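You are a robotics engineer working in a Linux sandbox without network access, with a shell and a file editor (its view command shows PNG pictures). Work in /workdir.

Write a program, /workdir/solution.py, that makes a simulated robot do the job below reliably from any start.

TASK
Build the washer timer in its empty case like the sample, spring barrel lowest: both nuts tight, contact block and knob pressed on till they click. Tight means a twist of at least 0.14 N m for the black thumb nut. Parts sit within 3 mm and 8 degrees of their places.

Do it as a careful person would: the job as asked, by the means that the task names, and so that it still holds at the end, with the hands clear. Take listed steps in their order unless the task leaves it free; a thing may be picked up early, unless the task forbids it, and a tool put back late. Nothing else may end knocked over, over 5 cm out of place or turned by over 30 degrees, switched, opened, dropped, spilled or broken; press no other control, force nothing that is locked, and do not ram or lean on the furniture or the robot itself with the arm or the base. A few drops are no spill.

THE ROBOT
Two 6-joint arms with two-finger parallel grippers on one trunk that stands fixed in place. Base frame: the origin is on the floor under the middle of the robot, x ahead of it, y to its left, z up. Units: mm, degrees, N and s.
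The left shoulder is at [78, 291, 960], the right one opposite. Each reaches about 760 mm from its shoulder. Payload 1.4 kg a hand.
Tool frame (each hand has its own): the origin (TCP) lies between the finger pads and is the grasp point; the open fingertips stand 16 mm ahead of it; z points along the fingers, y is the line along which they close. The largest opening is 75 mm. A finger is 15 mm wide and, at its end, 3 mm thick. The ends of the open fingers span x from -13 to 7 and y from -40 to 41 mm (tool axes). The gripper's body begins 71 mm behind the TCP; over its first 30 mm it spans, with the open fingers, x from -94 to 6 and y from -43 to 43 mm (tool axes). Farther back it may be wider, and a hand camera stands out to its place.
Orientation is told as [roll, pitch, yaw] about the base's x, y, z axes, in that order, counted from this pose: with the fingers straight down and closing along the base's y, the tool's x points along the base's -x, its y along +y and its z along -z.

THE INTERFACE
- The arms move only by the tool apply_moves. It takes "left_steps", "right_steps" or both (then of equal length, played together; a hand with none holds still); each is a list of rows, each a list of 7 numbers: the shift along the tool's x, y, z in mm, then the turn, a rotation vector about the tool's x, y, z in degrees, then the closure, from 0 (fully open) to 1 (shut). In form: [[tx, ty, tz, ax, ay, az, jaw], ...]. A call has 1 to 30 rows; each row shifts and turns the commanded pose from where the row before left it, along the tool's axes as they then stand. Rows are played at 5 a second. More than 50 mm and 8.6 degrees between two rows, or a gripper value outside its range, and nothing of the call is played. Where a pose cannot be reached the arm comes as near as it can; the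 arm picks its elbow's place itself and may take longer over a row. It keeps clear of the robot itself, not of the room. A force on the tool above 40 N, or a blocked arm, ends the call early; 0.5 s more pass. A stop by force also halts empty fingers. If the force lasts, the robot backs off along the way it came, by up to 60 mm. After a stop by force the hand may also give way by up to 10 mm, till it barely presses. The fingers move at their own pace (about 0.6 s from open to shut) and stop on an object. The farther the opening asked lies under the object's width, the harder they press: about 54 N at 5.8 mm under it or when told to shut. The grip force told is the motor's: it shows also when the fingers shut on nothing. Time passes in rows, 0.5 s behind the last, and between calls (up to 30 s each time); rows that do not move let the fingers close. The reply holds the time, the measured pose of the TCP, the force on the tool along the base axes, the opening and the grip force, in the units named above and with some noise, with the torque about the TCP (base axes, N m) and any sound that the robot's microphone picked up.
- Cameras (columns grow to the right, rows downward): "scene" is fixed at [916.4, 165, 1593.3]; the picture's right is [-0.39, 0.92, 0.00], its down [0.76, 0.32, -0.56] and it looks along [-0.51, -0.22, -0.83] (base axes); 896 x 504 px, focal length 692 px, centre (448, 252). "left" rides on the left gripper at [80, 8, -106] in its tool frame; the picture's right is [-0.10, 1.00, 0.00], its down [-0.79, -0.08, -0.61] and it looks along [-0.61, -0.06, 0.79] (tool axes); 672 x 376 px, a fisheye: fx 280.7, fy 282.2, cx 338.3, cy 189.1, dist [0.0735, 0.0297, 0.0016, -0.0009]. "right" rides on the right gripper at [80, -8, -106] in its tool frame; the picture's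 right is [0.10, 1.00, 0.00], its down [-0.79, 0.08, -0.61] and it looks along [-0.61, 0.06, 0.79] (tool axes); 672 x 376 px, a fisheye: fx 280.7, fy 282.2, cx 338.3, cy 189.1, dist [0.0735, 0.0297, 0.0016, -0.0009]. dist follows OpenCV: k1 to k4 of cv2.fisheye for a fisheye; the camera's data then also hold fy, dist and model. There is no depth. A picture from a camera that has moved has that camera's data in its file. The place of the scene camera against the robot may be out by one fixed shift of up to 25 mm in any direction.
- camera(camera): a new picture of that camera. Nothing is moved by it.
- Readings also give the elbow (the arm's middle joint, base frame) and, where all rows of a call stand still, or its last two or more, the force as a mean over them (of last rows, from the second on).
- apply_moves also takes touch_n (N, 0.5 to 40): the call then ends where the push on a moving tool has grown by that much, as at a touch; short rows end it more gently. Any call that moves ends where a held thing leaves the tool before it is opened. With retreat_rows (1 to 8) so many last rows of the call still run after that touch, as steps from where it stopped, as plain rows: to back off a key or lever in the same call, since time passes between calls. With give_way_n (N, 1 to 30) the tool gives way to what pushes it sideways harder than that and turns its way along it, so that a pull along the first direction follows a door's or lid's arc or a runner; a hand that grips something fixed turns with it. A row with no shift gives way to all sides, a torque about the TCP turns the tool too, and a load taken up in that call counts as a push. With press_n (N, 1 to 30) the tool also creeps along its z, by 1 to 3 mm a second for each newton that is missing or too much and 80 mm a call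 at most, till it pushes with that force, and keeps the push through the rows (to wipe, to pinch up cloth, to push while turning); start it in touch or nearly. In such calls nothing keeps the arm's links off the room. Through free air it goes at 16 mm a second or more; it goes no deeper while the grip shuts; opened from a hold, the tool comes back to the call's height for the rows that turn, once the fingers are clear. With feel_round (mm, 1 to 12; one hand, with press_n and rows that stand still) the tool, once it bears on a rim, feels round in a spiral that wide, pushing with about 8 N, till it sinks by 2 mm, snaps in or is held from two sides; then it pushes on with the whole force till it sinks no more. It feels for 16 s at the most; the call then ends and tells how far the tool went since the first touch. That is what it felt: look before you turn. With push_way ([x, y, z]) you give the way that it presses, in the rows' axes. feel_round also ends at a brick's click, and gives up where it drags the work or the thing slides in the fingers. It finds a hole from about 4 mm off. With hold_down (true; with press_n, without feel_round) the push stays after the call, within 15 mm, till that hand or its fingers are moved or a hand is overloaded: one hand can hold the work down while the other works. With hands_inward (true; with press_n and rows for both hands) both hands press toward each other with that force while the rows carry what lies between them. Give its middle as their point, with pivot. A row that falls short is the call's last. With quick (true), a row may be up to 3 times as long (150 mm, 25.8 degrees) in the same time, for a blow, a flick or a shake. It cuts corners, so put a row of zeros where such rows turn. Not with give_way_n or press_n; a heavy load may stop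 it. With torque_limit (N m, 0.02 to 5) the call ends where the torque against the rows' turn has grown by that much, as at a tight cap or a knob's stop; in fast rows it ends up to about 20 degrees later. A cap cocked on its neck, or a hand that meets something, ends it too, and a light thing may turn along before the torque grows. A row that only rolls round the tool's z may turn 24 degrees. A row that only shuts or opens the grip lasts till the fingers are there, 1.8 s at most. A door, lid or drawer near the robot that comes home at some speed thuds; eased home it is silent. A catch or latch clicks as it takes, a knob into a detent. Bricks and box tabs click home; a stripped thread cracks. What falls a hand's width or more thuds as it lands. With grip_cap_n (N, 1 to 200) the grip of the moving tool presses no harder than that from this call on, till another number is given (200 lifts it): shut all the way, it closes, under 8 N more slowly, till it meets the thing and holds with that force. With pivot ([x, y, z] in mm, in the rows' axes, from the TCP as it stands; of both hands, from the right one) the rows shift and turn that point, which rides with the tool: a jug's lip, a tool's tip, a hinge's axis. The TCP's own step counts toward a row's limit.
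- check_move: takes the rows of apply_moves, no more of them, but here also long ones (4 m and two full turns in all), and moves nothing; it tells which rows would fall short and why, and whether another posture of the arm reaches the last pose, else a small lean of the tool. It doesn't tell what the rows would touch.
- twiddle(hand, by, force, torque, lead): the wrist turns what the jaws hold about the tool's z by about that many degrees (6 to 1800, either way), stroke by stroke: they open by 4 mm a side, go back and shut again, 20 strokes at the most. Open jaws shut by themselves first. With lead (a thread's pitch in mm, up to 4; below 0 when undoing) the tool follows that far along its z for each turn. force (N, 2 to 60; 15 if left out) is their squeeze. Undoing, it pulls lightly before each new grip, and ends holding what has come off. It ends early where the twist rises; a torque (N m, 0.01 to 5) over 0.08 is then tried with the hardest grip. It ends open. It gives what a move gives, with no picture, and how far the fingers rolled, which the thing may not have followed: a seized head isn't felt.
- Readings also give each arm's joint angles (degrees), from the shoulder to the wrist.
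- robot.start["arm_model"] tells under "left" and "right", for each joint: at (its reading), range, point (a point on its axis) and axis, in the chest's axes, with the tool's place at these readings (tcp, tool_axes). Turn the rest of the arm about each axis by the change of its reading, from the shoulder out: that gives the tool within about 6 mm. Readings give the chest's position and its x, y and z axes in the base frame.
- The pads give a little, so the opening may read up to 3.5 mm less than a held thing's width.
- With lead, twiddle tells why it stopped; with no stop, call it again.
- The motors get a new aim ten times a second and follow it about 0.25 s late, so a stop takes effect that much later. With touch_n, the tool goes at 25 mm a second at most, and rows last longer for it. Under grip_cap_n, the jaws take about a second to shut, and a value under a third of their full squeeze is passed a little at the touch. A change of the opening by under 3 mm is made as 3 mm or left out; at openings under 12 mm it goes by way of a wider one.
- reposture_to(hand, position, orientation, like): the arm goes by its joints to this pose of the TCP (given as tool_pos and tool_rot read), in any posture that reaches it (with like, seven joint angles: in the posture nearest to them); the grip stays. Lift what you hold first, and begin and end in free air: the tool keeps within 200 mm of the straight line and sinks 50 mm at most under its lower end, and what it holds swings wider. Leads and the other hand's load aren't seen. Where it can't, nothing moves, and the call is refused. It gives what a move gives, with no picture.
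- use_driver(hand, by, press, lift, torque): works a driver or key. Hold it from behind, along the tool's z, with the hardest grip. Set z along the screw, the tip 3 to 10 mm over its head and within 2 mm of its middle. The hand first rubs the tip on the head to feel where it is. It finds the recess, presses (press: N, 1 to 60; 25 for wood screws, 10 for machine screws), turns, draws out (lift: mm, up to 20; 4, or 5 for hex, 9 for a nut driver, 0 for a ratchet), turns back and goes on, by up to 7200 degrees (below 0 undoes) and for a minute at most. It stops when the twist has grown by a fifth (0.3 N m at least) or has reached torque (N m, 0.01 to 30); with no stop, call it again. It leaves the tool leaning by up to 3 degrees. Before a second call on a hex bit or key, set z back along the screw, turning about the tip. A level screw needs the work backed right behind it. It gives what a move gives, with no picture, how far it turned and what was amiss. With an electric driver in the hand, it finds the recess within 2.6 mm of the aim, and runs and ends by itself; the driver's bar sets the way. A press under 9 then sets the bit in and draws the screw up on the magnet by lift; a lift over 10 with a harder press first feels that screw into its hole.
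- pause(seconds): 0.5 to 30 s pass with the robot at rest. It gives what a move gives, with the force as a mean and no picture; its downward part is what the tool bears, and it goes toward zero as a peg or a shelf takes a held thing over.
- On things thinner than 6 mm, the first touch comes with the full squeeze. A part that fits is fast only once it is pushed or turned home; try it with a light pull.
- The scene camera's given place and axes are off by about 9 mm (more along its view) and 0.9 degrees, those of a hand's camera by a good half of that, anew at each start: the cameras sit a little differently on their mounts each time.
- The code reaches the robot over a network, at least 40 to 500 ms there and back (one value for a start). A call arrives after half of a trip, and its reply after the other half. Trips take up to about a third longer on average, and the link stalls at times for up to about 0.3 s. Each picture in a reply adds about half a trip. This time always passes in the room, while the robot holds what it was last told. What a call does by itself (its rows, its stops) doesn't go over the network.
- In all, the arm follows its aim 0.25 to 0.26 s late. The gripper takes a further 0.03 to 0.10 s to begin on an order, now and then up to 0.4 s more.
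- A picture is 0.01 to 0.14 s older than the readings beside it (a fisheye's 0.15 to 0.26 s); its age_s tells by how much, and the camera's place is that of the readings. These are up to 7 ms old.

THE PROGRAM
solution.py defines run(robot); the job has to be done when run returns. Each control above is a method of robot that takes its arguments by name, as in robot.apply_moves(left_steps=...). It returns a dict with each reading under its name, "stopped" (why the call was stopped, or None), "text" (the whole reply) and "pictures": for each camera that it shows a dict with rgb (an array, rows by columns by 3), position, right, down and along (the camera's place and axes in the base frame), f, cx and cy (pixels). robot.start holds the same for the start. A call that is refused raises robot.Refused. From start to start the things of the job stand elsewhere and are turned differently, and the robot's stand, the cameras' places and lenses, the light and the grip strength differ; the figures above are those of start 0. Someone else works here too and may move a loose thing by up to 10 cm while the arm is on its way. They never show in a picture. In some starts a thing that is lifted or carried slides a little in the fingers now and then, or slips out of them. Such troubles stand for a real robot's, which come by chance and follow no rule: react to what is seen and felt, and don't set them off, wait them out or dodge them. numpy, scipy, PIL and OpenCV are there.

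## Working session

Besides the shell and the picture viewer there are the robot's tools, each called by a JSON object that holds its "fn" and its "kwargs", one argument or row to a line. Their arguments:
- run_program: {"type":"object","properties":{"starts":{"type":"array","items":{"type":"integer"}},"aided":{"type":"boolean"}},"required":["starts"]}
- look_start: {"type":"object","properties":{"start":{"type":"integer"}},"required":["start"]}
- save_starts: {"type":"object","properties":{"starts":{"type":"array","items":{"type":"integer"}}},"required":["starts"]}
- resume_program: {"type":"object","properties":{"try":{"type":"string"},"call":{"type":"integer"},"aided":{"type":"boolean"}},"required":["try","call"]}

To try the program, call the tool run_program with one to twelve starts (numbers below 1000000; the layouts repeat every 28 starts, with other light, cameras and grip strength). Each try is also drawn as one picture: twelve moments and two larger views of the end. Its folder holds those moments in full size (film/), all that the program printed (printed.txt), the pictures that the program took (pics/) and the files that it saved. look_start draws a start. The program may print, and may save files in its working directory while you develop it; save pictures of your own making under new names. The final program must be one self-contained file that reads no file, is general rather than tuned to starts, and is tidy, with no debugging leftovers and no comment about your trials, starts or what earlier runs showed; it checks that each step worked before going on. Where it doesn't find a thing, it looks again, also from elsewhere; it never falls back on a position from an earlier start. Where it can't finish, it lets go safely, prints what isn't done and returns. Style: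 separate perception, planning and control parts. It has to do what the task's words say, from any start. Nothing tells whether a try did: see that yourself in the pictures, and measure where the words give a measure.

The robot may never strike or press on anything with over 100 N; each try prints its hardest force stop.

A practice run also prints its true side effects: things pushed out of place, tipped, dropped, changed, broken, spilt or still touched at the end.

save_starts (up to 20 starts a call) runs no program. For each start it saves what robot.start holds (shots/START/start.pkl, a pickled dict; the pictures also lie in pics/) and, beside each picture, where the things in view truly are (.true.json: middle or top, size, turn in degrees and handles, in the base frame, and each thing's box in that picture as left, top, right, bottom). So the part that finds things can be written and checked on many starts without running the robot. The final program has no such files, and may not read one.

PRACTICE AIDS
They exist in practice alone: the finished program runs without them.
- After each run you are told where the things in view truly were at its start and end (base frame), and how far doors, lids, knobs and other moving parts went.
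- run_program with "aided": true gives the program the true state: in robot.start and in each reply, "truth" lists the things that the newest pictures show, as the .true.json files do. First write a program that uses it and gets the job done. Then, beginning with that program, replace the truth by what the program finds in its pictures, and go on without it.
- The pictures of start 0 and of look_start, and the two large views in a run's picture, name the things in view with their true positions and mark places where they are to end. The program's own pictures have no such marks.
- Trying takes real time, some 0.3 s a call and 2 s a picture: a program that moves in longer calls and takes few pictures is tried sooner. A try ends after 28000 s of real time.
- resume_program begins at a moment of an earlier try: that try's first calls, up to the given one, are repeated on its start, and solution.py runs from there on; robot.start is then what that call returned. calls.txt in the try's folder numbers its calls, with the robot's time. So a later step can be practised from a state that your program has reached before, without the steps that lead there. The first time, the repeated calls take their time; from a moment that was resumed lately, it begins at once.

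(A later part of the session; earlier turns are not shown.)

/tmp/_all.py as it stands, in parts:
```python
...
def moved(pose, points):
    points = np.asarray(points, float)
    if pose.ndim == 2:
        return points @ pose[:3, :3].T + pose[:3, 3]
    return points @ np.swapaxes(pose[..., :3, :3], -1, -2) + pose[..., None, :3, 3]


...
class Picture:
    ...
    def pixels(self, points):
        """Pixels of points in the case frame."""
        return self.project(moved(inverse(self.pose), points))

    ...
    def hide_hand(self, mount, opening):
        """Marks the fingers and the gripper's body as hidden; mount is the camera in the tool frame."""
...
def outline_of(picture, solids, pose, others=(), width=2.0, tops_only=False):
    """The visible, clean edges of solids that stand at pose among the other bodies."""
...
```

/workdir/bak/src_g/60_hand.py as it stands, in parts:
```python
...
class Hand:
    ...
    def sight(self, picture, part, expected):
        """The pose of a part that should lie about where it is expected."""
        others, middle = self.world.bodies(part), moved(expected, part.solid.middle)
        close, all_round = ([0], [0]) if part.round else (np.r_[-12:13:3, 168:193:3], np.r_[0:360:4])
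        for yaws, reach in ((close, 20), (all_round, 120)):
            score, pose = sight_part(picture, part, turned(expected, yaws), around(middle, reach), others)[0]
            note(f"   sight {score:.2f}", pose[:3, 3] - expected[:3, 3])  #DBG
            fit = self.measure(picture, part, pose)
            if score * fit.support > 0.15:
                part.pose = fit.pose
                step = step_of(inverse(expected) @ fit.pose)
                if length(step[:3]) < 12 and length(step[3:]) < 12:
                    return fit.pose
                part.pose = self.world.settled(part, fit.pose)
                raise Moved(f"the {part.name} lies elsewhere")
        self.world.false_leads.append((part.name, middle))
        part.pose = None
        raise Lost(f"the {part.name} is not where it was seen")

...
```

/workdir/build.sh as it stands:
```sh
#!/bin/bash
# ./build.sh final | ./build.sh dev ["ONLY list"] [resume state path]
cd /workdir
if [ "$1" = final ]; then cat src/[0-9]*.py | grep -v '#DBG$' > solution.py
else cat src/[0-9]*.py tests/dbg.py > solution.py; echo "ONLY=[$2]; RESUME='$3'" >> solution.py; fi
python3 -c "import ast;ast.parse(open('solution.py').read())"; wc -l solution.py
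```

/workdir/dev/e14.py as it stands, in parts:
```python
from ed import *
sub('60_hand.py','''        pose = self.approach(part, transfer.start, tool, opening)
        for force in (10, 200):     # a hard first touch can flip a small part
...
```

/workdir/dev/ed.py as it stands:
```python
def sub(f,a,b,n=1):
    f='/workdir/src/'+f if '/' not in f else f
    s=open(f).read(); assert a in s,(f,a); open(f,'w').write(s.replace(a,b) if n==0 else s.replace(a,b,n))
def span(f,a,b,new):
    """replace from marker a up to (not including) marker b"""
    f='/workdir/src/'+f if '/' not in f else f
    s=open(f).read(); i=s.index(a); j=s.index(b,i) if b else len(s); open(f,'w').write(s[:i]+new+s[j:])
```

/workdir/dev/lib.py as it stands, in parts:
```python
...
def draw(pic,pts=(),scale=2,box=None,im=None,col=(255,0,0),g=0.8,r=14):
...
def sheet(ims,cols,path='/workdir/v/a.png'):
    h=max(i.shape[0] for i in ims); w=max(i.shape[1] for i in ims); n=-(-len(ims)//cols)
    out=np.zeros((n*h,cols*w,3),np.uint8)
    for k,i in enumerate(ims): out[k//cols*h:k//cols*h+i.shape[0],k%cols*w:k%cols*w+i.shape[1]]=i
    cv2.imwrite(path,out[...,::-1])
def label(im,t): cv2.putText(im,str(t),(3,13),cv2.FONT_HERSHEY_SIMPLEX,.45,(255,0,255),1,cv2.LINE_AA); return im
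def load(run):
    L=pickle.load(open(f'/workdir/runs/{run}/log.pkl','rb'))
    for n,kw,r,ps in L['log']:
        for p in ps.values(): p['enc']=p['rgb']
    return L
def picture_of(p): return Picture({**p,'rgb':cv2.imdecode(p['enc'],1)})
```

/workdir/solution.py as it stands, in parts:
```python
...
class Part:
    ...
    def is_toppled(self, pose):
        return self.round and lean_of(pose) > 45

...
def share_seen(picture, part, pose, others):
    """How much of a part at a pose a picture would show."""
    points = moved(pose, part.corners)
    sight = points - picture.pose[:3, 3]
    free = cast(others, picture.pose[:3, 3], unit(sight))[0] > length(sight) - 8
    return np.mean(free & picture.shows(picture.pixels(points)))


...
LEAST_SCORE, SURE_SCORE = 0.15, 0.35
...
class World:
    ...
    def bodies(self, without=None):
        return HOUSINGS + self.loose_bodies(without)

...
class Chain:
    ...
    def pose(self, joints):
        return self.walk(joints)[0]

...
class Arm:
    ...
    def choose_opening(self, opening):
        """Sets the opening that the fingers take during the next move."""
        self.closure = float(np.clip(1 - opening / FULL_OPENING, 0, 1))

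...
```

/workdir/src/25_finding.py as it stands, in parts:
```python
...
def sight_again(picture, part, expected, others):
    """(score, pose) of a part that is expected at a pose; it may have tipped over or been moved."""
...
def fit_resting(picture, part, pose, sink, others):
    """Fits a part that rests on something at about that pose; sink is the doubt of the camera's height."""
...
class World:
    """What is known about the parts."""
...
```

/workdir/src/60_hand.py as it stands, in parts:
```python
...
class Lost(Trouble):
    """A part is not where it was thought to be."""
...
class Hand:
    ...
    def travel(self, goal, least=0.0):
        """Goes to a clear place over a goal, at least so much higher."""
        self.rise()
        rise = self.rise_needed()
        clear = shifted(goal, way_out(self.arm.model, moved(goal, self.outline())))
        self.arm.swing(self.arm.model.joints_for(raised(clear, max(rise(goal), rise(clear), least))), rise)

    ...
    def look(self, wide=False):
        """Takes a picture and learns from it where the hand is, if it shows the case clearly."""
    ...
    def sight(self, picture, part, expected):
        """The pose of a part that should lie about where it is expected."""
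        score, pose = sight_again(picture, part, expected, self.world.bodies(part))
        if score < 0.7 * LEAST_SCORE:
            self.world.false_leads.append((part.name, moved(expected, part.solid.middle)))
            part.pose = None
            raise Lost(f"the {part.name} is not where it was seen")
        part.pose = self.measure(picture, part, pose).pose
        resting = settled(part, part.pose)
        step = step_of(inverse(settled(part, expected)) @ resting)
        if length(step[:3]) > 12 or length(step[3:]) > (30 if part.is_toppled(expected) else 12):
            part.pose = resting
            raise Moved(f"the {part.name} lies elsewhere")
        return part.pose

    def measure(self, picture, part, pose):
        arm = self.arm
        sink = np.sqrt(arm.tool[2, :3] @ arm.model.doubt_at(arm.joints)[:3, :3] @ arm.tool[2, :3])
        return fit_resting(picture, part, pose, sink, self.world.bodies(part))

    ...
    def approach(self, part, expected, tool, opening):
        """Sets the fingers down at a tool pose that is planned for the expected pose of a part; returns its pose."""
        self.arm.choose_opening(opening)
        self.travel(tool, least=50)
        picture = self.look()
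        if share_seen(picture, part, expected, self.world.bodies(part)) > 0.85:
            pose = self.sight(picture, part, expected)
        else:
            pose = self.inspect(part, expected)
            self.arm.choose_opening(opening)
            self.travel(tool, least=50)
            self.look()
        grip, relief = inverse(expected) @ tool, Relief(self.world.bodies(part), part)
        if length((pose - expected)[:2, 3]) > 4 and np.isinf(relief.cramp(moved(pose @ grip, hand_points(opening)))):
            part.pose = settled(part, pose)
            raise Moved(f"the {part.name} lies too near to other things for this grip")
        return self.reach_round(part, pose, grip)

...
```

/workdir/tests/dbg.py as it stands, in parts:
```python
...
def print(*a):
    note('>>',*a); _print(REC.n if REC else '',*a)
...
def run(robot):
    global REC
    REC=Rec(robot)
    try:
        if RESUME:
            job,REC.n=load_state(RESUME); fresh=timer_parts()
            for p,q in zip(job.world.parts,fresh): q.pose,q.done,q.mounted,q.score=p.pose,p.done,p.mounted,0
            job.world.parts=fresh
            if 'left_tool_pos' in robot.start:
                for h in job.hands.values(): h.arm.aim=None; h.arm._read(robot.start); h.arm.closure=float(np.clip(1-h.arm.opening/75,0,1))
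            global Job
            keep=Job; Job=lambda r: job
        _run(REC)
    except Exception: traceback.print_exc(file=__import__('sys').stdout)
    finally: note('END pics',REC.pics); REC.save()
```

{"fn": "resume_program", "kwargs": {
  "try": "034_start143",
  "call": 432,
  "aided": true
}}

```text
start 143: the program ran to its end; ended at 913 s after 0 calls; force stops 0; side effects: none; picture: runs/035_start143/film.png
truly, at the start (base frame, mm): spring barrel middle [515.0, 249.0, 746.0], turned 20.0 degrees; white gear middle [366.0, 320.0, 745.0], turned -45.0 degrees; yellow gear middle [262.0, 354.0, 742.0], turned -100.0 degrees; blue gear middle [429.0, 268.0, 745.0], turned -129.0 degrees; brass gear middle [328.0, 247.0, 743.0], turned -171.0 degrees; switch cam middle [422.0, 110.0, 742.0], turned 149.0 degrees; timer top plate middle [615.0, -72.0, 750.0], turned -44.0 degrees; contact block middle [310.0, 422.0, 741.0], turned -77.0 degrees; black thumb nut middle [449.0, 323.0, 744.0], turned 19.0 degrees; black thumb nut middle [535.0, 60.0, 744.0], turned 100.0 degrees; timer knob middle [402.0, 199.0, 747.0], turned -179.0 degrees; fan cord middle [572.0, 450.0, 742.0]; soldering gun plug middle [207.0, 667.0, 773.0], turned -54.0 degrees; power strip switch middle [233.0, 686.0, 765.0], turned to 12.0 degrees (shut -12.0, open 12.0); fan plug middle [514.0, 649.0, 769.0], turned -55.0 degrees; soldering gun cord middle [247.0, 712.0, 758.0]
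truly, at the end (base frame, mm): spring barrel middle [537.0, 159.0, 761.0], turned 21.0 degrees; white gear middle [584.0, 122.0, 762.0], turned -54.0 degrees; yellow gear middle [562.0, 127.0, 767.0], turned -48.0 degrees; blue gear middle [565.0, 152.0, 772.0], turned -168.0 degrees; brass gear middle [538.0, 159.0, 775.0], turned 179.0 degrees; switch cam middle [537.0, 159.0, 784.0], turned 169.0 degrees; timer top plate middle [554.0, 143.0, 793.0], turned -45.0 degrees; contact block middle [513.0, 134.0, 768.0], turned 134.0 degrees; black thumb nut middle [506.0, 175.0, 805.0], turned -27.0 degrees; black thumb nut middle [595.0, 101.0, 801.0], turned -49.0 degrees; timer knob middle [402.0, 199.0, 747.0], turned -179.0 degrees; block battery middle [663.0, 268.0, 744.0], turned 125.0 degrees; block battery middle [706.0, 225.0, 744.0], turned 145.0 degrees; fan cord middle [572.0, 450.0, 742.0]; cartridge fuse middle [727.0, 331.0, 741.0], turned -45.0 degrees; cartridge fuse middle [770.0, 288.0, 741.0], turned -25.0 degrees
truly, parts that move: power strip switch turns from -12 (shut) to 12 (open) degrees: 12 at the start, 12 to 12 on the way, 12 at the end
Traceback (most recent call last):
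  File "solution.py", line 2695, in run
    _run(REC)
    ~~~~^^^^^
  File "solution.py", line 2630, in run
    job.build()
    ~~~~~~~~~^^
  File "solution.py", line 2618, in build
    checkpoint(self, part.name)  #DBG
    ~~~~~~~~~~^^^^^^^^^^^^^^^^^
  File "solution.py", line 2675, in checkpoint
    dump_state((job,REC.n),f'state_{REC.n}.pkl'); note('checkpoint',name)
    ~~~~~~~~~~^^^^^^^^^^^^^^^^^^^^^^^^^^^^^^^^^^
  File "solution.py", line 2669, in dump_state
    with open(path,'wb') as f: P(f).dump(obj)
                               ~~~~~~~~~^^^^^
_pickle.PicklingError: Can't pickle <class '<run_path>.Job'>: import of module '<run_path>' failed
```

```bash
cd /workdir; python3 - <<'E'
p='/workdir/tests/dbg.py'; s=open(p).read()
s=s.replace("""            global Job
            keep=Job; Job=lambda r: job
""","""            keep=Job
            def once(r): globals()['Job']=keep; return job
            globals()['Job']=once
""")
open(p,'w').write(s)
E
./build.sh dev "" /workdir/runs/034_start143/state_411.pkl
```

```text
2699 solution.py
```

{"fn": "resume_program", "kwargs": {
  "try": "034_start143",
  "call": 432,
  "aided": true
}}

```text
start 143: the program ran to its end; ended at 1973 s after 283 calls; force stops 0; side effects: none; picture: runs/036_start143/film.png
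truly, at the start (base frame, mm): spring barrel middle [515.0, 249.0, 746.0], turned 20.0 degrees; white gear middle [366.0, 320.0, 745.0], turned -45.0 degrees; yellow gear middle [262.0, 354.0, 742.0], turned -100.0 degrees; blue gear middle [429.0, 268.0, 745.0], turned -129.0 degrees; brass gear middle [328.0, 247.0, 743.0], turned -171.0 degrees; switch cam middle [422.0, 110.0, 742.0], turned 149.0 degrees; timer top plate middle [615.0, -72.0, 750.0], turned -44.0 degrees; contact block middle [310.0, 422.0, 741.0], turned -77.0 degrees; black thumb nut middle [449.0, 323.0, 744.0], turned 19.0 degrees; black thumb nut middle [535.0, 60.0, 744.0], turned 100.0 degrees; timer knob middle [402.0, 199.0, 747.0], turned -179.0 degrees; fan cord middle [572.0, 450.0, 742.0]; soldering gun plug middle [207.0, 667.0, 773.0], turned -54.0 degrees; power strip switch middle [233.0, 686.0, 765.0], turned to 12.0 degrees (shut -12.0, open 12.0); fan plug middle [514.0, 649.0, 769.0], turned -55.0 degrees; soldering gun cord middle [247.0, 712.0, 758.0]
truly, at the end (base frame, mm): white gear middle [584.0, 122.0, 762.0], turned -54.0 degrees; yellow gear middle [562.0, 127.0, 767.0], turned -48.0 degrees; blue gear middle [565.0, 152.0, 772.0], turned -168.0 degrees; brass gear middle [538.0, 159.0, 775.0], turned 179.0 degrees; switch cam middle [537.0, 159.0, 784.0], turned 169.0 degrees; timer top plate middle [554.0, 143.0, 793.0], turned -45.0 degrees; contact block middle [513.0, 134.0, 768.0], turned 134.0 degrees; black thumb nut middle [506.0, 175.0, 805.0], turned -27.0 degrees; black thumb nut middle [595.0, 101.0, 801.0], turned -49.0 degrees; timer knob middle [402.0, 199.0, 747.0], turned -179.0 degrees; soldering gun plug middle [207.0, 667.0, 773.0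], turned -54.0 degrees; power strip switch middle [233.0, 686.0, 765.0], turned to 12.0 degrees (shut -12.0, open 12.0); soldering gun cord middle [247.0, 712.0, 758.0]; power strip middle [271.0, 714.0, 748.0], turned -54.0 degrees; steel cap middle [436.0, 682.0, 743.0], turned -45.0 degrees; fan plug middle [514.0, 649.0, 769.0], turned -55.0 degrees
truly, parts that move: power strip switch turns from -12 (shut) to 12 (open) degrees: 12 at the start, 12 to 12 on the way, 12 at the end
414 the thumb nut is not where it was seen
453 the thumb nut is not where it was seen
495 the thumb nut is not where it was seen
517 the thumb nut lies elsewhere
520 the thumb nut lies elsewhere
525 the thumb nut lies elsewhere
530 the thumb nut is not where it was seen
572 the thumb nut is not where it was seen
594 the thumb nut lies elsewhere
597 the thumb nut lies elsewhere
602 the thumb nut lies elsewhere
607 the thumb nut lies elsewhere
610 the thumb nut lies elsewhere
615 the thumb nut lies elsewhere
620 the thumb nut is not where it was seen
682 the thumb nut lies elsewhere
690 the thumb nut lies elsewhere
694 not done: thumb nut, knob
```

```bash
cd /workdir; grep -v "     cam" runs/036_start143/notes.txt | cut -c1-200 | head -90
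```

```text
411|0 checkpoint thumb nut
411|0 == thumb nut left 3 [53.0 201.0 0.0] 10/-50 [0.0 60.0 56.7] 10/-60 12.0
414|918    sight 0.00 [7.0 -4.0 0.0]
414|918    stance 0.00 lean 0
414|918    sight 0.00 [23.0 72.0 0.0]
414|918 >> the thumb nut is not where it was seen
431|957 survey thumb? knob[-67.0 147.0 0.0]0.50
435|999   check 0.06/100 height -0.0 lean 0 ray 0.70 0.1 0.0 0.1 0.0 0.1
451|1036 survey thumb[-5.0 58.0 67.0]0.38 knob[-68.0 148.0 0.0]0.51
451|1036 == thumb nut right 6 [-5.4 58.1 66.5] 55/20 [-140.0 100.0 2.0] -35/120 12.0
453|1070    sight 0.00 [-8.0 -6.0 0.0]
453|1070    stance 0.11 lean 180
453|1070    sight 0.07 [-10.0 -106.0 0.0]
453|1070 >> the thumb nut is not where it was seen
473|1123 survey thumb? knob[-68.0 147.0 0.0]0.54
477|1166   check 0.07/100 height -0.5 lean 0 ray 0.71 0.1 0.0 0.1 0.1 0.1
493|1203 survey thumb[-5.0 58.0 67.0]0.43 knob[-67.0 147.0 0.0]0.57
493|1203 == thumb nut right 6 [-5.4 58.1 66.5] 55/20 [-140.0 100.0 2.0] -35/120 12.0
495|1238    sight 0.00 [-9.0 -6.0 0.0]
495|1238    stance 0.11 lean 0
495|1238    sight 0.07 [-34.0 118.0 0.0]
495|1238 >> the thumb nut is not where it was seen
515|1289 survey thumb[-5.0 58.0 67.0]0.39 knob[-67.0 147.0 0.0]0.59
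515|1289 == thumb nut right 6 [-5.4 58.1 66.5] 55/20 [-140.0 100.0 2.0] -35/120 12.0
517|1323    sight 0.00 [-9.0 -3.0 0.0]
517|1323    stance 0.14 lean 180
517|1323    sight 0.06 [-45.0 95.0 0.0]
517|1323    fit 0.23/77 sink 0.5 [0.2 -2.7 0.0] [-10.8 46.4 66.5] lean 90 ray -0.40
517|1323 >> the thumb nut lies elsewhere
520|1329    sight 0.01 [-19.0 0.0 0.0]
520|1329    stance 0.27 lean 90
520|1329    sight 0.06 [-2.0 -108.0 0.0]
520|1329    fit 0.39/85 sink 0.3 [0.3 2.2 0.0] [-16.5 62.7 66.5] lean 90 ray -0.52
520|1329 >> the thumb nut lies elsewhere
525|1345    sight 0.05 [1.0 8.0 0.0]
525|1345    stance 0.46 lean 90
525|1345    fit 0.79/43 sink 0.3 [-0.0 0.3 0.0] [-4.9 57.8 66.5] lean 90 ray -0.87
525|1345 >> the thumb nut lies elsewhere
526|1353 == thumb nut right 6 [-4.9 57.8 66.5] 55/19 [-140.0 100.0 2.0] -35/120 12.0
530|1362    sight 0.00 [-7.0 -5.0 0.0]
530|1362    stance 0.11 lean 0
530|1362    sight 0.07 [-9.0 -106.0 0.0]
530|1362 >> the thumb nut is not where it was seen
550|1415 survey thumb? knob[-68.0 147.0 0.0]0.54
554|1457   check 0.06/100 height -0.0 lean 0 ray 0.70 0.1 0.1 0.0 0.0 0.0
570|1494 survey thumb[-4.0 58.0 67.0]0.39 knob[-67.0 147.0 0.0]0.52
570|1494 == thumb nut right 6 [-4.4 58.1 66.5] 55/20 [-140.0 100.0 2.0] -35/120 12.0
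572|1528    sight 0.00 [-8.0 -5.0 0.0]
572|1528    stance 0.10 lean 0
572|1528    sight 0.06 [-10.0 -107.0 0.0]
572|1528 >> the thumb nut is not where it was seen
592|1579 survey thumb[-5.0 58.0 67.0]0.46 knob[-68.0 147.0 0.0]0.60
592|1579 == thumb nut right 6 [-5.4 58.1 66.5] 55/20 [-140.0 100.0 2.0] -35/120 12.0
594|1612    sight 0.00 [0.0 4.0 0.0]
594|1612    stance 0.12 lean 0
594|1612    sight 0.05 [-75.0 80.0 0.0]
594|1612    fit 0.24/78 sink 0.5 [-2.0 -3.2 -0.0] [-13.0 45.8 66.5] lean 90 ray -0.40
594|1612 >> the thumb nut lies elsewhere
597|1619    sight 0.02 [-16.0 1.0 0.0]
597|1619    stance 0.29 lean 90
597|1619    sight 0.05 [-0.0 -108.0 0.0]
597|1619    fit 0.42/86 sink 0.3 [0.8 2.1 0.0] [-16.1 63.1 66.5] lean 90 ray -0.53
597|1619 >> the thumb nut lies elsewhere
602|1635    sight 0.06 [-1.0 -4.0 0.0]
602|1635    stance 0.49 lean 90
602|1635    fit 0.86/43 sink 0.3 [-0.5 0.1 0.0] [-4.9 57.9 66.5] lean 90 ray -0.88
602|1635 >> the thumb nut lies elsewhere
603|1643 == thumb nut right 6 [-4.9 57.9 66.5] 55/19 [-140.0 100.0 2.0] -35/120 12.0
607|1652    sight 0.00 [3.0 5.0 0.0]
607|1652    stance 0.14 lean 90
607|1652    sight 0.08 [-39.0 115.0 0.0]
607|1652    fit 0.35/79 sink 0.3 [0.2 -1.9 -0.6] [-6.5 48.8 66.0] lean 90 ray -0.30
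607|1652 >> the thumb nut lies elsewhere
610|1659    sight 0.08 [-17.0 -1.0 0.0]
610|1659    stance 0.22 lean 0
610|1659    sight 0.08 [-17.0 -1.0 0.0]
610|1659    fit 0.37/76 sink 0.3 [2.2 3.2 0.0] [-14.8 63.6 66.5] lean 90 ray -0.54
610|1659 >> the thumb nut lies elsewhere
615|1675    sight 0.06 [-3.0 -5.0 0.0]
615|1675    stance 0.48 lean 90
615|1675    fit 0.74/43 sink 0.3 [-0.2 0.4 0.0] [-5.1 57.9 66.5] lean 90 ray -0.87
615|1675 >> the thumb nut lies elsewhere
616|1682 == thumb nut right 6 [-5.0 57.9 66.5] 55/19 [-140.0 100.0 2.0] -35/120 12.0
620|1692    sight 0.00 [2.0 5.0 0.0]
620|1692    stance 0.10 lean 0
620|1692    sight 0.08 [76.0 119.0 0.0]
620|1692 >> the thumb nut is not where it was seen
640|1744 survey thumb? knob[-68.0 147.0 0.0]0.57
644|1786   check 0.08/87 height 5.1 lean 1 ray 0.69 0.1 0.1 0.1 0.1 0.0
660|1823 survey thumb? knob[-67.0 147.0 0.0]0.58
```

```bash
cd /workdir/dev && cat > e16.py <<'E'
from ed import *
sub('60_hand.py','''        self.arm.choose_opening(opening)
        self.travel(tool, least=50)
        picture = self.look()
        if share_seen(picture, part, expected, self.world.bodies(part)) > 0.85:
''','''        self.arm.choose_opening(opening)
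        self.travel(tool, least=50)
        picture = self.look()
        if share_seen(picture, part, expected, self.world.bodies(part)) > 0.85 and not part.is_toppled(expected):
''')
E
python3 e16.py; cat > /tmp/p.py <<'E'
exec(open('/workdir/dev/lib.py').read())
L=load('036_start143'); P=L['shots'][453]['parts'][9]; print(P); pickle.dump(P,open('/tmp/pose.pkl','wb'))
E
python3 /tmp/p.py; cd /workdir; python3 - <<'E'
p='/workdir/tests/dbg.py'; s=open(p).read()
s=s.replace("""            keep=Job
""","""            exec(globals().get('PATCH',''))
            keep=Job
""")
open(p,'w').write(s)
E
./build.sh dev "'nut'" /workdir/runs/034_start143/state_411.pkl; echo "PATCH='job.world.parts[9].pose=pickle.load(open(\"/tmp/pose.pkl\",\"rb\"))'; LIMIT=420" >> solution.py
```

```text
[[-0.    0.34 -0.94 -5.37]
 [-0.   -0.94 -0.34 58.06]
 [-1.    0.    0.   66.52]
 [ 0.    0.    0.    1.  ]]
2700 solution.py
```

{"fn": "resume_program", "kwargs": {
  "try": "034_start143",
  "call": 432,
  "aided": true
}}

```text
start 143: the program ran to its end; ended at 1234 s after 113 calls; force stops 0; side effects: none; picture: runs/037_start143/film.png
truly, at the start (base frame, mm): spring barrel middle [515.0, 249.0, 746.0], turned 20.0 degrees; white gear middle [366.0, 320.0, 745.0], turned -45.0 degrees; yellow gear middle [262.0, 354.0, 742.0], turned -100.0 degrees; blue gear middle [429.0, 268.0, 745.0], turned -129.0 degrees; brass gear middle [328.0, 247.0, 743.0], turned -171.0 degrees; switch cam middle [422.0, 110.0, 742.0], turned 149.0 degrees; timer top plate middle [615.0, -72.0, 750.0], turned -44.0 degrees; contact block middle [310.0, 422.0, 741.0], turned -77.0 degrees; black thumb nut middle [449.0, 323.0, 744.0], turned 19.0 degrees; black thumb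 nut middle [535.0, 60.0, 744.0], turned 100.0 degrees; timer knob middle [402.0, 199.0, 747.0], turned -179.0 degrees; fan cord middle [572.0, 450.0, 742.0]; soldering gun plug middle [207.0, 667.0, 773.0], turned -54.0 degrees; power strip switch middle [233.0, 686.0, 765.0], turned to 12.0 degrees (shut -12.0, open 12.0); fan plug middle [514.0, 649.0, 769.0], turned -55.0 degrees; soldering gun cord middle [247.0, 712.0, 758.0]
truly, at the end (base frame, mm): spring barrel middle [537.0, 159.0, 761.0], turned 21.0 degrees; white gear middle [584.0, 122.0, 762.0], turned -54.0 degrees; yellow gear middle [562.0, 127.0, 767.0], turned -48.0 degrees; blue gear middle [565.0, 152.0, 772.0], turned -168.0 degrees; brass gear middle [538.0, 159.0, 775.0], turned 179.0 degrees; switch cam middle [537.0, 159.0, 784.0], turned 169.0 degrees; timer top plate middle [554.0, 143.0, 793.0], turned -45.0 degrees; contact block middle [513.0, 134.0, 768.0], turned 134.0 degrees; black thumb nut middle [506.0, 175.0, 805.0], turned -27.0 degrees; black thumb nut middle [595.0, 101.0, 801.0], turned -49.0 degrees; timer knob middle [402.0, 199.0, 747.0], turned -179.0 degrees; soldering gun plug middle [207.0, 667.0, 773.0], turned -54.0 degrees; power strip switch middle [233.0, 686.0, 765.0], turned to 12.0 degrees (shut -12.0, open 12.0); soldering gun cord middle [247.0, 712.0, 758.0]; power strip middle [271.0, 714.0, 748.0], turned -54.0 degrees; steel cap middle [436.0, 682.0, 743.0], turned -45.0 degrees
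truly, parts that move: power strip switch turns from -12 (shut) to 12 (open) degrees: 12 at the start, 12 to 12 on the way, 12 at the end
419 the thumb nut lies elsewhere
427 the thumb nut lies elsewhere
434 the thumb nut lies elsewhere
443 the thumb nut lies elsewhere
450 the thumb nut lies elsewhere
458 the thumb nut lies elsewhere
465 the thumb nut lies elsewhere
468 the thumb nut lies elsewhere
475 the thumb nut lies elsewhere
485 the thumb nut lies elsewhere
493 the thumb nut lies elsewhere
500 the thumb nut lies elsewhere
508 the thumb nut lies elsewhere
515 the thumb nut lies elsewhere
523 the thumb nut lies elsewhere
524 not done: thumb nut, knob
```

```bash
cd /workdir; grep -v "     cam" runs/037_start143/notes.txt | cut -c1-200 | head -32; cd dev; python3 show.py 037_start143 414 416 419 --part 9 --half 70 --scale 3 --cols 3
```

```text
411|0 checkpoint thumb nut
413|921 == thumb nut right 6 [-5.4 58.1 66.5] 55/20 [-140.0 100.0 2.0] -35/120 12.0
419|934    sight 0.12 [-6.0 0.0 0.0]
419|934    stance 0.24 lean 90
419|934    sight 0.12 [-6.0 0.0 0.0]
419|934    fit 0.35/93 sink 0.3 [1.4 0.8 0.0] [-16.4 61.4 66.5] lean 90 ray -0.54
419|934 >> the thumb nut lies elsewhere
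422|940    sight 0.09 [-6.0 -2.0 0.0]
422|940    stance 0.25 lean 90
422|940    sight 0.09 [-6.0 -2.0 0.0]
422|940    fit 0.37/82 sink 0.3 [1.0 1.9 0.0] [-16.6 62.9 66.5] lean 90 ray -0.53
427|956    sight 0.05 [-1.0 -4.0 0.0]
427|956    stance 0.47 lean 90
427|956    fit 0.79/43 sink 0.4 [0.0 -0.0 0.0] [-4.9 57.9 66.5] lean 90 ray -0.88
427|956 >> the thumb nut lies elsewhere
428|964 == thumb nut right 6 [-4.9 57.9 66.5] 55/19 [-140.0 100.0 2.0] -35/120 12.0
434|977    sight 0.12 [-5.0 0.0 0.0]
434|977    stance 0.27 lean 90
434|977    sight 0.10 [-1.0 -110.0 0.0]
434|977    fit 0.43/82 sink 0.3 [0.7 1.7 0.0] [-15.8 62.9 66.5] lean 90 ray -0.53
434|977 >> the thumb nut lies elsewhere
438|983    sight 0.05 [-15.0 -4.0 0.0]
438|983    stance 0.28 lean 90
438|983    sight 0.09 [0.0 -113.0 0.0]
438|983    fit 0.42/83 sink 0.3 [0.3 2.0 0.0] [-16.4 62.9 66.5] lean 90 ray -0.54
443|1000    sight 0.06 [-1.0 -4.0 0.0]
443|1000    stance 0.51 lean 90
443|1000    fit 0.81/43 sink 0.3 [-0.1 0.1 0.0] [-4.9 57.8 66.5] lean 90 ray -0.87
443|1000 >> the thumb nut lies elsewhere
444|1008 == thumb nut right 6 [-4.9 57.8 66.5] 55/18 [-140.0 100.0 2.0] -35/120 12.0
450|1021    sight 0.13 [-5.0 0.0 0.0]
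450|1021    stance 0.29 lean 90Traceback (most recent call last):
  File "/workdir/dev/show.py", line 10, in <module>
    s=L['shots'][n]; name,kw,r,ps=L['log'][s['at']]
      ~~~~~~~~~~^^^
KeyError: 414
```

View /workdir/v/a.png

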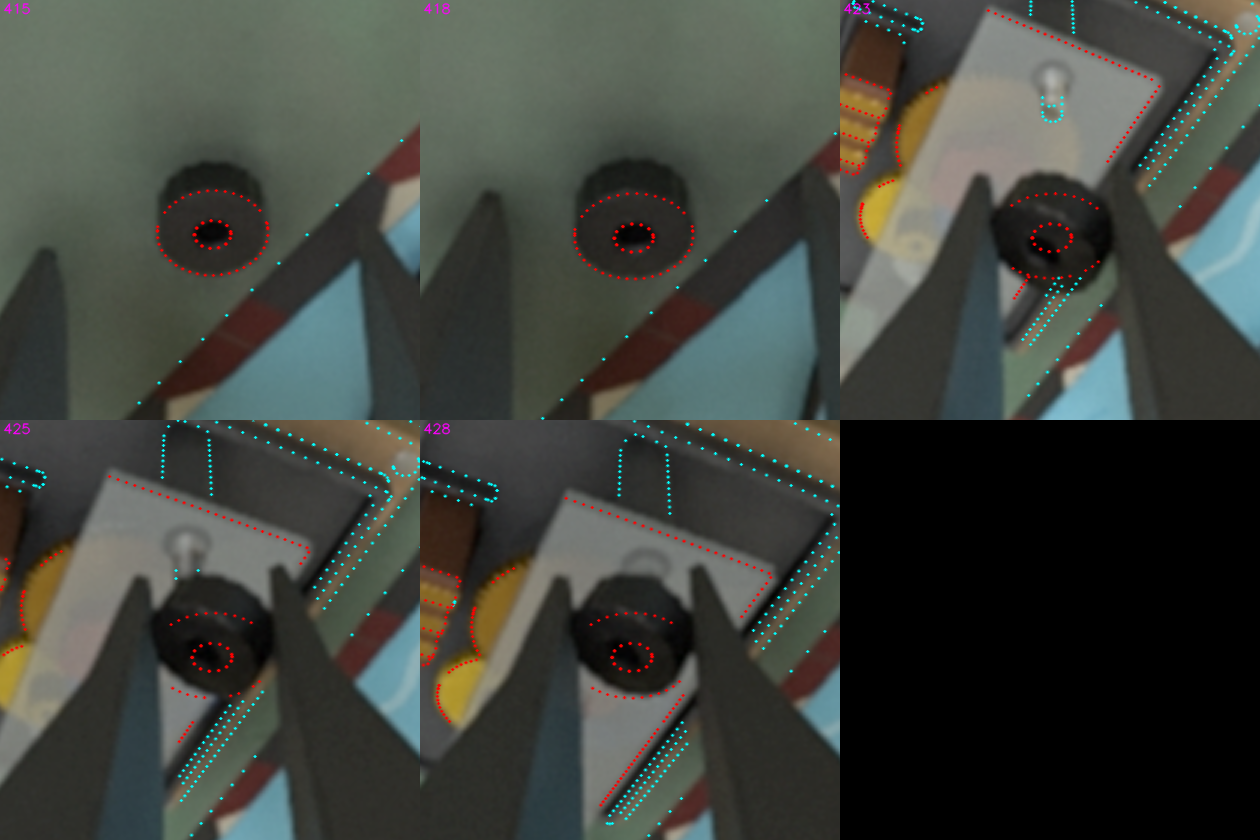

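```bash
cd /workdir/dev; cat > /tmp/p.py <<'E'
exec(open('/workdir/dev/lib.py').read())
L=load('037_start143'); P0=pickle.load(open('/tmp/pose.pkl','rb')); ims=[]
for n in (419,434,427,417):
    if n not in L['shots']: print(list(L['shots'])[:8]); continue
    s=L['shots'][n]; pic=picture_of(list(L['log'][s['at']][3].values())[0]); pic.pose=s['pose']; pic.hide_hand(s['mount'],s['opening'])
    W=World(); W.base=s['base']
    for p,q in zip(W.parts,s['parts']): p.pose=q
    nut=W.parts[9]; others=W.bodies(nut)
    sc,pose=sight_again(pic,nut,P0,others)
    f0=fit_resting(pic,nut,P0,0.3,others); f1=fit_resting(pic,nut,pose,0.3,others)
    c=pic.pixels(moved(P0,nut.solid.middle)); box=(*(c-50),*(c+50))
    im=draw(pic,pic.pixels(moved(f0.pose,outline_of(pic,[nut.solid],f0.pose,others).points)),4,box)
    im=draw(pic,pic.pixels(moved(f1.pose,outline_of(pic,[nut.solid],f1.pose,others).points)),4,box,im,(0,255,255)); ims.append(label(im,n))
sheet(ims,4)
E
python3 /tmp/p.py
```

```text
   sight 0.12 [-6.  0.  0.]
   stance 0.24 lean 90
   sight 0.12 [-6.  0.  0.]
   fit 0.63/92 sink 0.3 [ 0.65 -0.11  0.  ] [-4.72 57.94 66.52] lean 90 ray -0.54
   fit 0.34/93 sink 0.3 [1.43 0.79 0.01] [-16.44  61.39  66.53] lean 90 ray -0.54
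   sight 0.11 [-4.  0.  0.]
   stance 0.27 lean 90
   sight 0.10 [  -1. -110.    0.]
   fit 0.65/93 sink 0.3 [ 0.56 -0.09  0.01] [-4.81 57.97 66.53] lean 90 ray -0.52
   fit 0.40/83 sink 0.3 [1.   1.55 0.01] [-16.02  62.75  66.53] lean 90 ray -0.53
   sight 0.17 [-1.  3.  0.]
   stance 0.48 lean 90
   fit 0.84/43 sink 0.3 [ 0.49 -0.14  0.  ] [-4.88 57.91 66.53] lean 90 ray -0.88
   fit 0.84/43 sink 0.3 [-0.5  -0.15  0.  ] [-4.87 57.9  66.53] lean 90 ray -0.88
   sight 0.00 [3. 6. 0.]
   stance 0.11 lean 180
   sight 0.07 [  -9. -107.    0.]
   fit 0.64/91 sink 0.3 [-0.98 -0.31  0.44] [-6.34 57.75 66.96] lean 90 ray -0.32
   fit 0.19/79 sink 0.3 [-0.4   0.7   0.13] [-9.37 50.78 66.65] lean 90 ray -0.32
```

View /workdir/v/a.png

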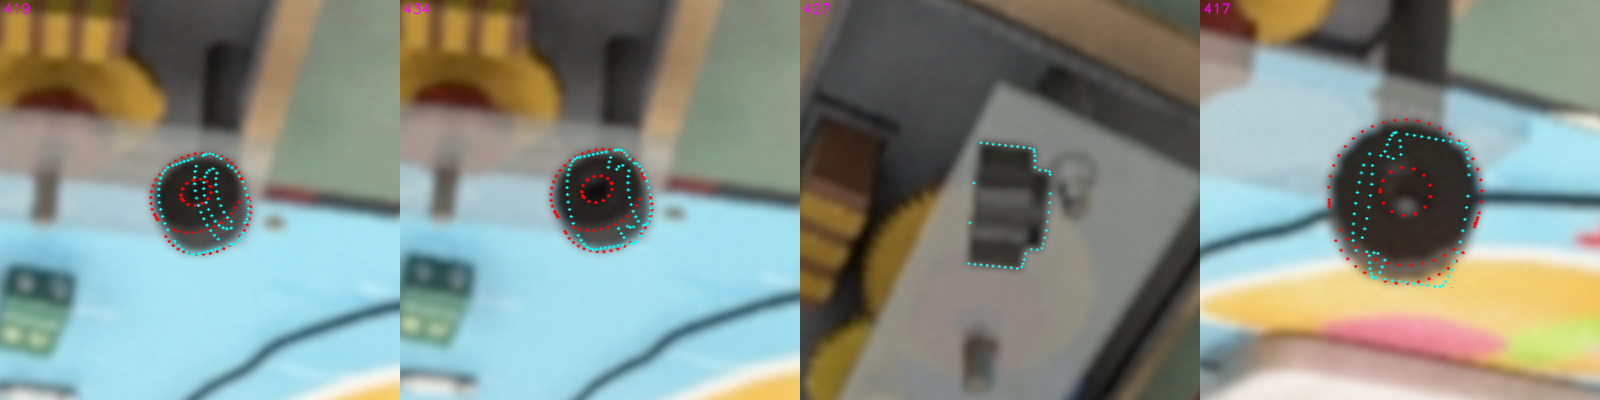

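```bash
cd /workdir/dev && cat > e17.py <<'E'
from ed import *
sub('60_hand.py','''        if score < 0.7 * LEAST_SCORE:
            self.world.false_leads.append((part.name, moved(expected, part.solid.middle)))
            part.pose = None
            raise Lost(f"the {part.name} is not where it was seen")
        part.pose = self.measure(picture, part, pose).pose
''','''        fit = self.measure(picture, part, pose)
        unmoved = self.measure(picture, part, expected) if score < SURE_SCORE else fit
        if unmoved.support > max(fit.support + 0.15, 0.5):
            fit = unmoved
        elif score < 0.7 * LEAST_SCORE:
            self.world.false_leads.append((part.name, moved(expected, part.solid.middle)))
            part.pose = None
            raise Lost(f"the {part.name} is not where it was seen")
        part.pose = fit.pose
''')
E
python3 e17.py; cd /workdir; ./build.sh dev "'nut'" /workdir/runs/034_start143/state_411.pkl; echo "PATCH='job.world.parts[9].pose=pickle.load(open(\"/tmp/pose.pkl\",\"rb\"))'; LIMIT=300" >> solution.py
```

```text
2704 solution.py
```

{"fn": "resume_program", "kwargs": {
  "try": "034_start143",
  "call": 432,
  "aided": true
}}

```text
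start 143: the program ran to its end; ended at 1167 s after 115 calls; force stops 0; side effects: tm plate is still touched; tm nut is still touched; picture: runs/038_start143/film.png
truly, at the start (base frame, mm): spring barrel middle [515.0, 249.0, 746.0], turned 20.0 degrees; white gear middle [366.0, 320.0, 745.0], turned -45.0 degrees; yellow gear middle [262.0, 354.0, 742.0], turned -100.0 degrees; blue gear middle [429.0, 268.0, 745.0], turned -129.0 degrees; brass gear middle [328.0, 247.0, 743.0], turned -171.0 degrees; switch cam middle [422.0, 110.0, 742.0], turned 149.0 degrees; timer top plate middle [615.0, -72.0, 750.0], turned -44.0 degrees; contact block middle [310.0, 422.0, 741.0], turned -77.0 degrees; black thumb nut middle [449.0, 323.0, 744.0], turned 19.0 degrees; black thumb nut middle [535.0, 60.0, 744.0], turned 100.0 degrees; timer knob middle [402.0, 199.0, 747.0], turned -179.0 degrees; fan cord middle [572.0, 450.0, 742.0]; soldering gun plug middle [207.0, 667.0, 773.0], turned -54.0 degrees; power strip switch middle [233.0, 686.0, 765.0], turned to 12.0 degrees (shut -12.0, open 12.0); fan plug middle [514.0, 649.0, 769.0], turned -55.0 degrees; soldering gun cord middle [247.0, 712.0, 758.0]
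truly, at the end (base frame, mm): spring barrel middle [537.0, 159.0, 761.0], turned 21.0 degrees; white gear middle [584.0, 122.0, 762.0], turned -54.0 degrees; yellow gear middle [562.0, 127.0, 767.0], turned -48.0 degrees; blue gear middle [565.0, 152.0, 772.0], turned -168.0 degrees; brass gear middle [538.0, 159.0, 775.0], turned 179.0 degrees; switch cam middle [537.0, 159.0, 784.0], turned 169.0 degrees; timer top plate middle [554.0, 143.0, 793.0], turned -45.0 degrees; contact block middle [513.0, 134.0, 768.0], turned 134.0 degrees; black thumb nut middle [510.0, 185.0, 802.0], turned 137.0 degrees; black thumb nut middle [595.0, 101.0, 801.0], turned -49.0 degrees; timer knob middle [402.0, 199.0, 747.0], turned -179.0 degrees; block battery middle [663.0, 268.0, 744.0], turned 125.0 degrees; block battery middle [706.0, 225.0, 744.0], turned 145.0 degrees; cartridge fuse middle [727.0, 331.0, 741.0], turned -45.0 degrees; fan cord middle [572.0, 450.0, 742.0]; cartridge fuse middle [770.0, 288.0, 741.0], turned -25.0 degrees
truly, parts that move: power strip switch turns from -12 (shut) to 12 (open) degrees: 12 at the start, 12 to 12 on the way, 12 at the end
Traceback (most recent call last):
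  File "solution.py", line 2701, in run
    _run(REC)
    ~~~~^^^^^
  File "solution.py", line 2634, in run
    job.build()
    ~~~~~~~~~^^
  File "solution.py", line 2627, in build
    part.done = self.persist(14, self.advance, part, [])
                ~~~~~~~~~~~~^^^^^^^^^^^^^^^^^^^^^^^^^^^^
  File "solution.py", line 2444, in persist
    if step(*arguments):
       ~~~~^^^^^^^^^^^^
  File "solution.py", line 2613, in advance
    self.tighten(part)
    ~~~~~~~~~~~~^^^^^^
  File "solution.py", line 2599, in tighten
    hand.screw_down(nut, strokes)
    ~~~~~~~~~~~~~~~^^^^^^^^^^^^^^
  File "solution.py", line 2392, in screw_down
    twist = self.stroke(nut, strokes, angle)
  File "solution.py", line 2370, in stroke
    arm.set_opening(width + FINGER_ROOM)
    ~~~~~~~~~~~~~~~^^^^^^^^^^^^^^^^^^^^^
  File "solution.py", line 1923, in set_opening
    self.send(np.zeros((1, 6)), self.aim, **options)
    ~~~~~~~~~^^^^^^^^^^^^^^^^^^^^^^^^^^^^^^^^^^^^^^^
  File "solution.py", line 1777, in send
    reply = self._ask("apply_moves", **{f"{self.side}_steps": rows}, **options)
  File "solution.py", line 1758, in _ask
    return getattr(self.robot, control)(**arguments)
           ~~~~~~~~~~~~~~~~~~~~~~~~~~~~^^^^^^^^^^^^^
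  File "solution.py", line 2650, in call
    if time.time()-T0>LIMIT: raise RuntimeError('dev time limit')
                             ^^^^^^^^^^^^^^^^^^^^^^^^^^^^^^^^^^^^
RuntimeError: dev time limit
```

```bash
cd /workdir; ./build.sh dev; cp -r src bak/src_m
```

```text
2704 solution.py
```

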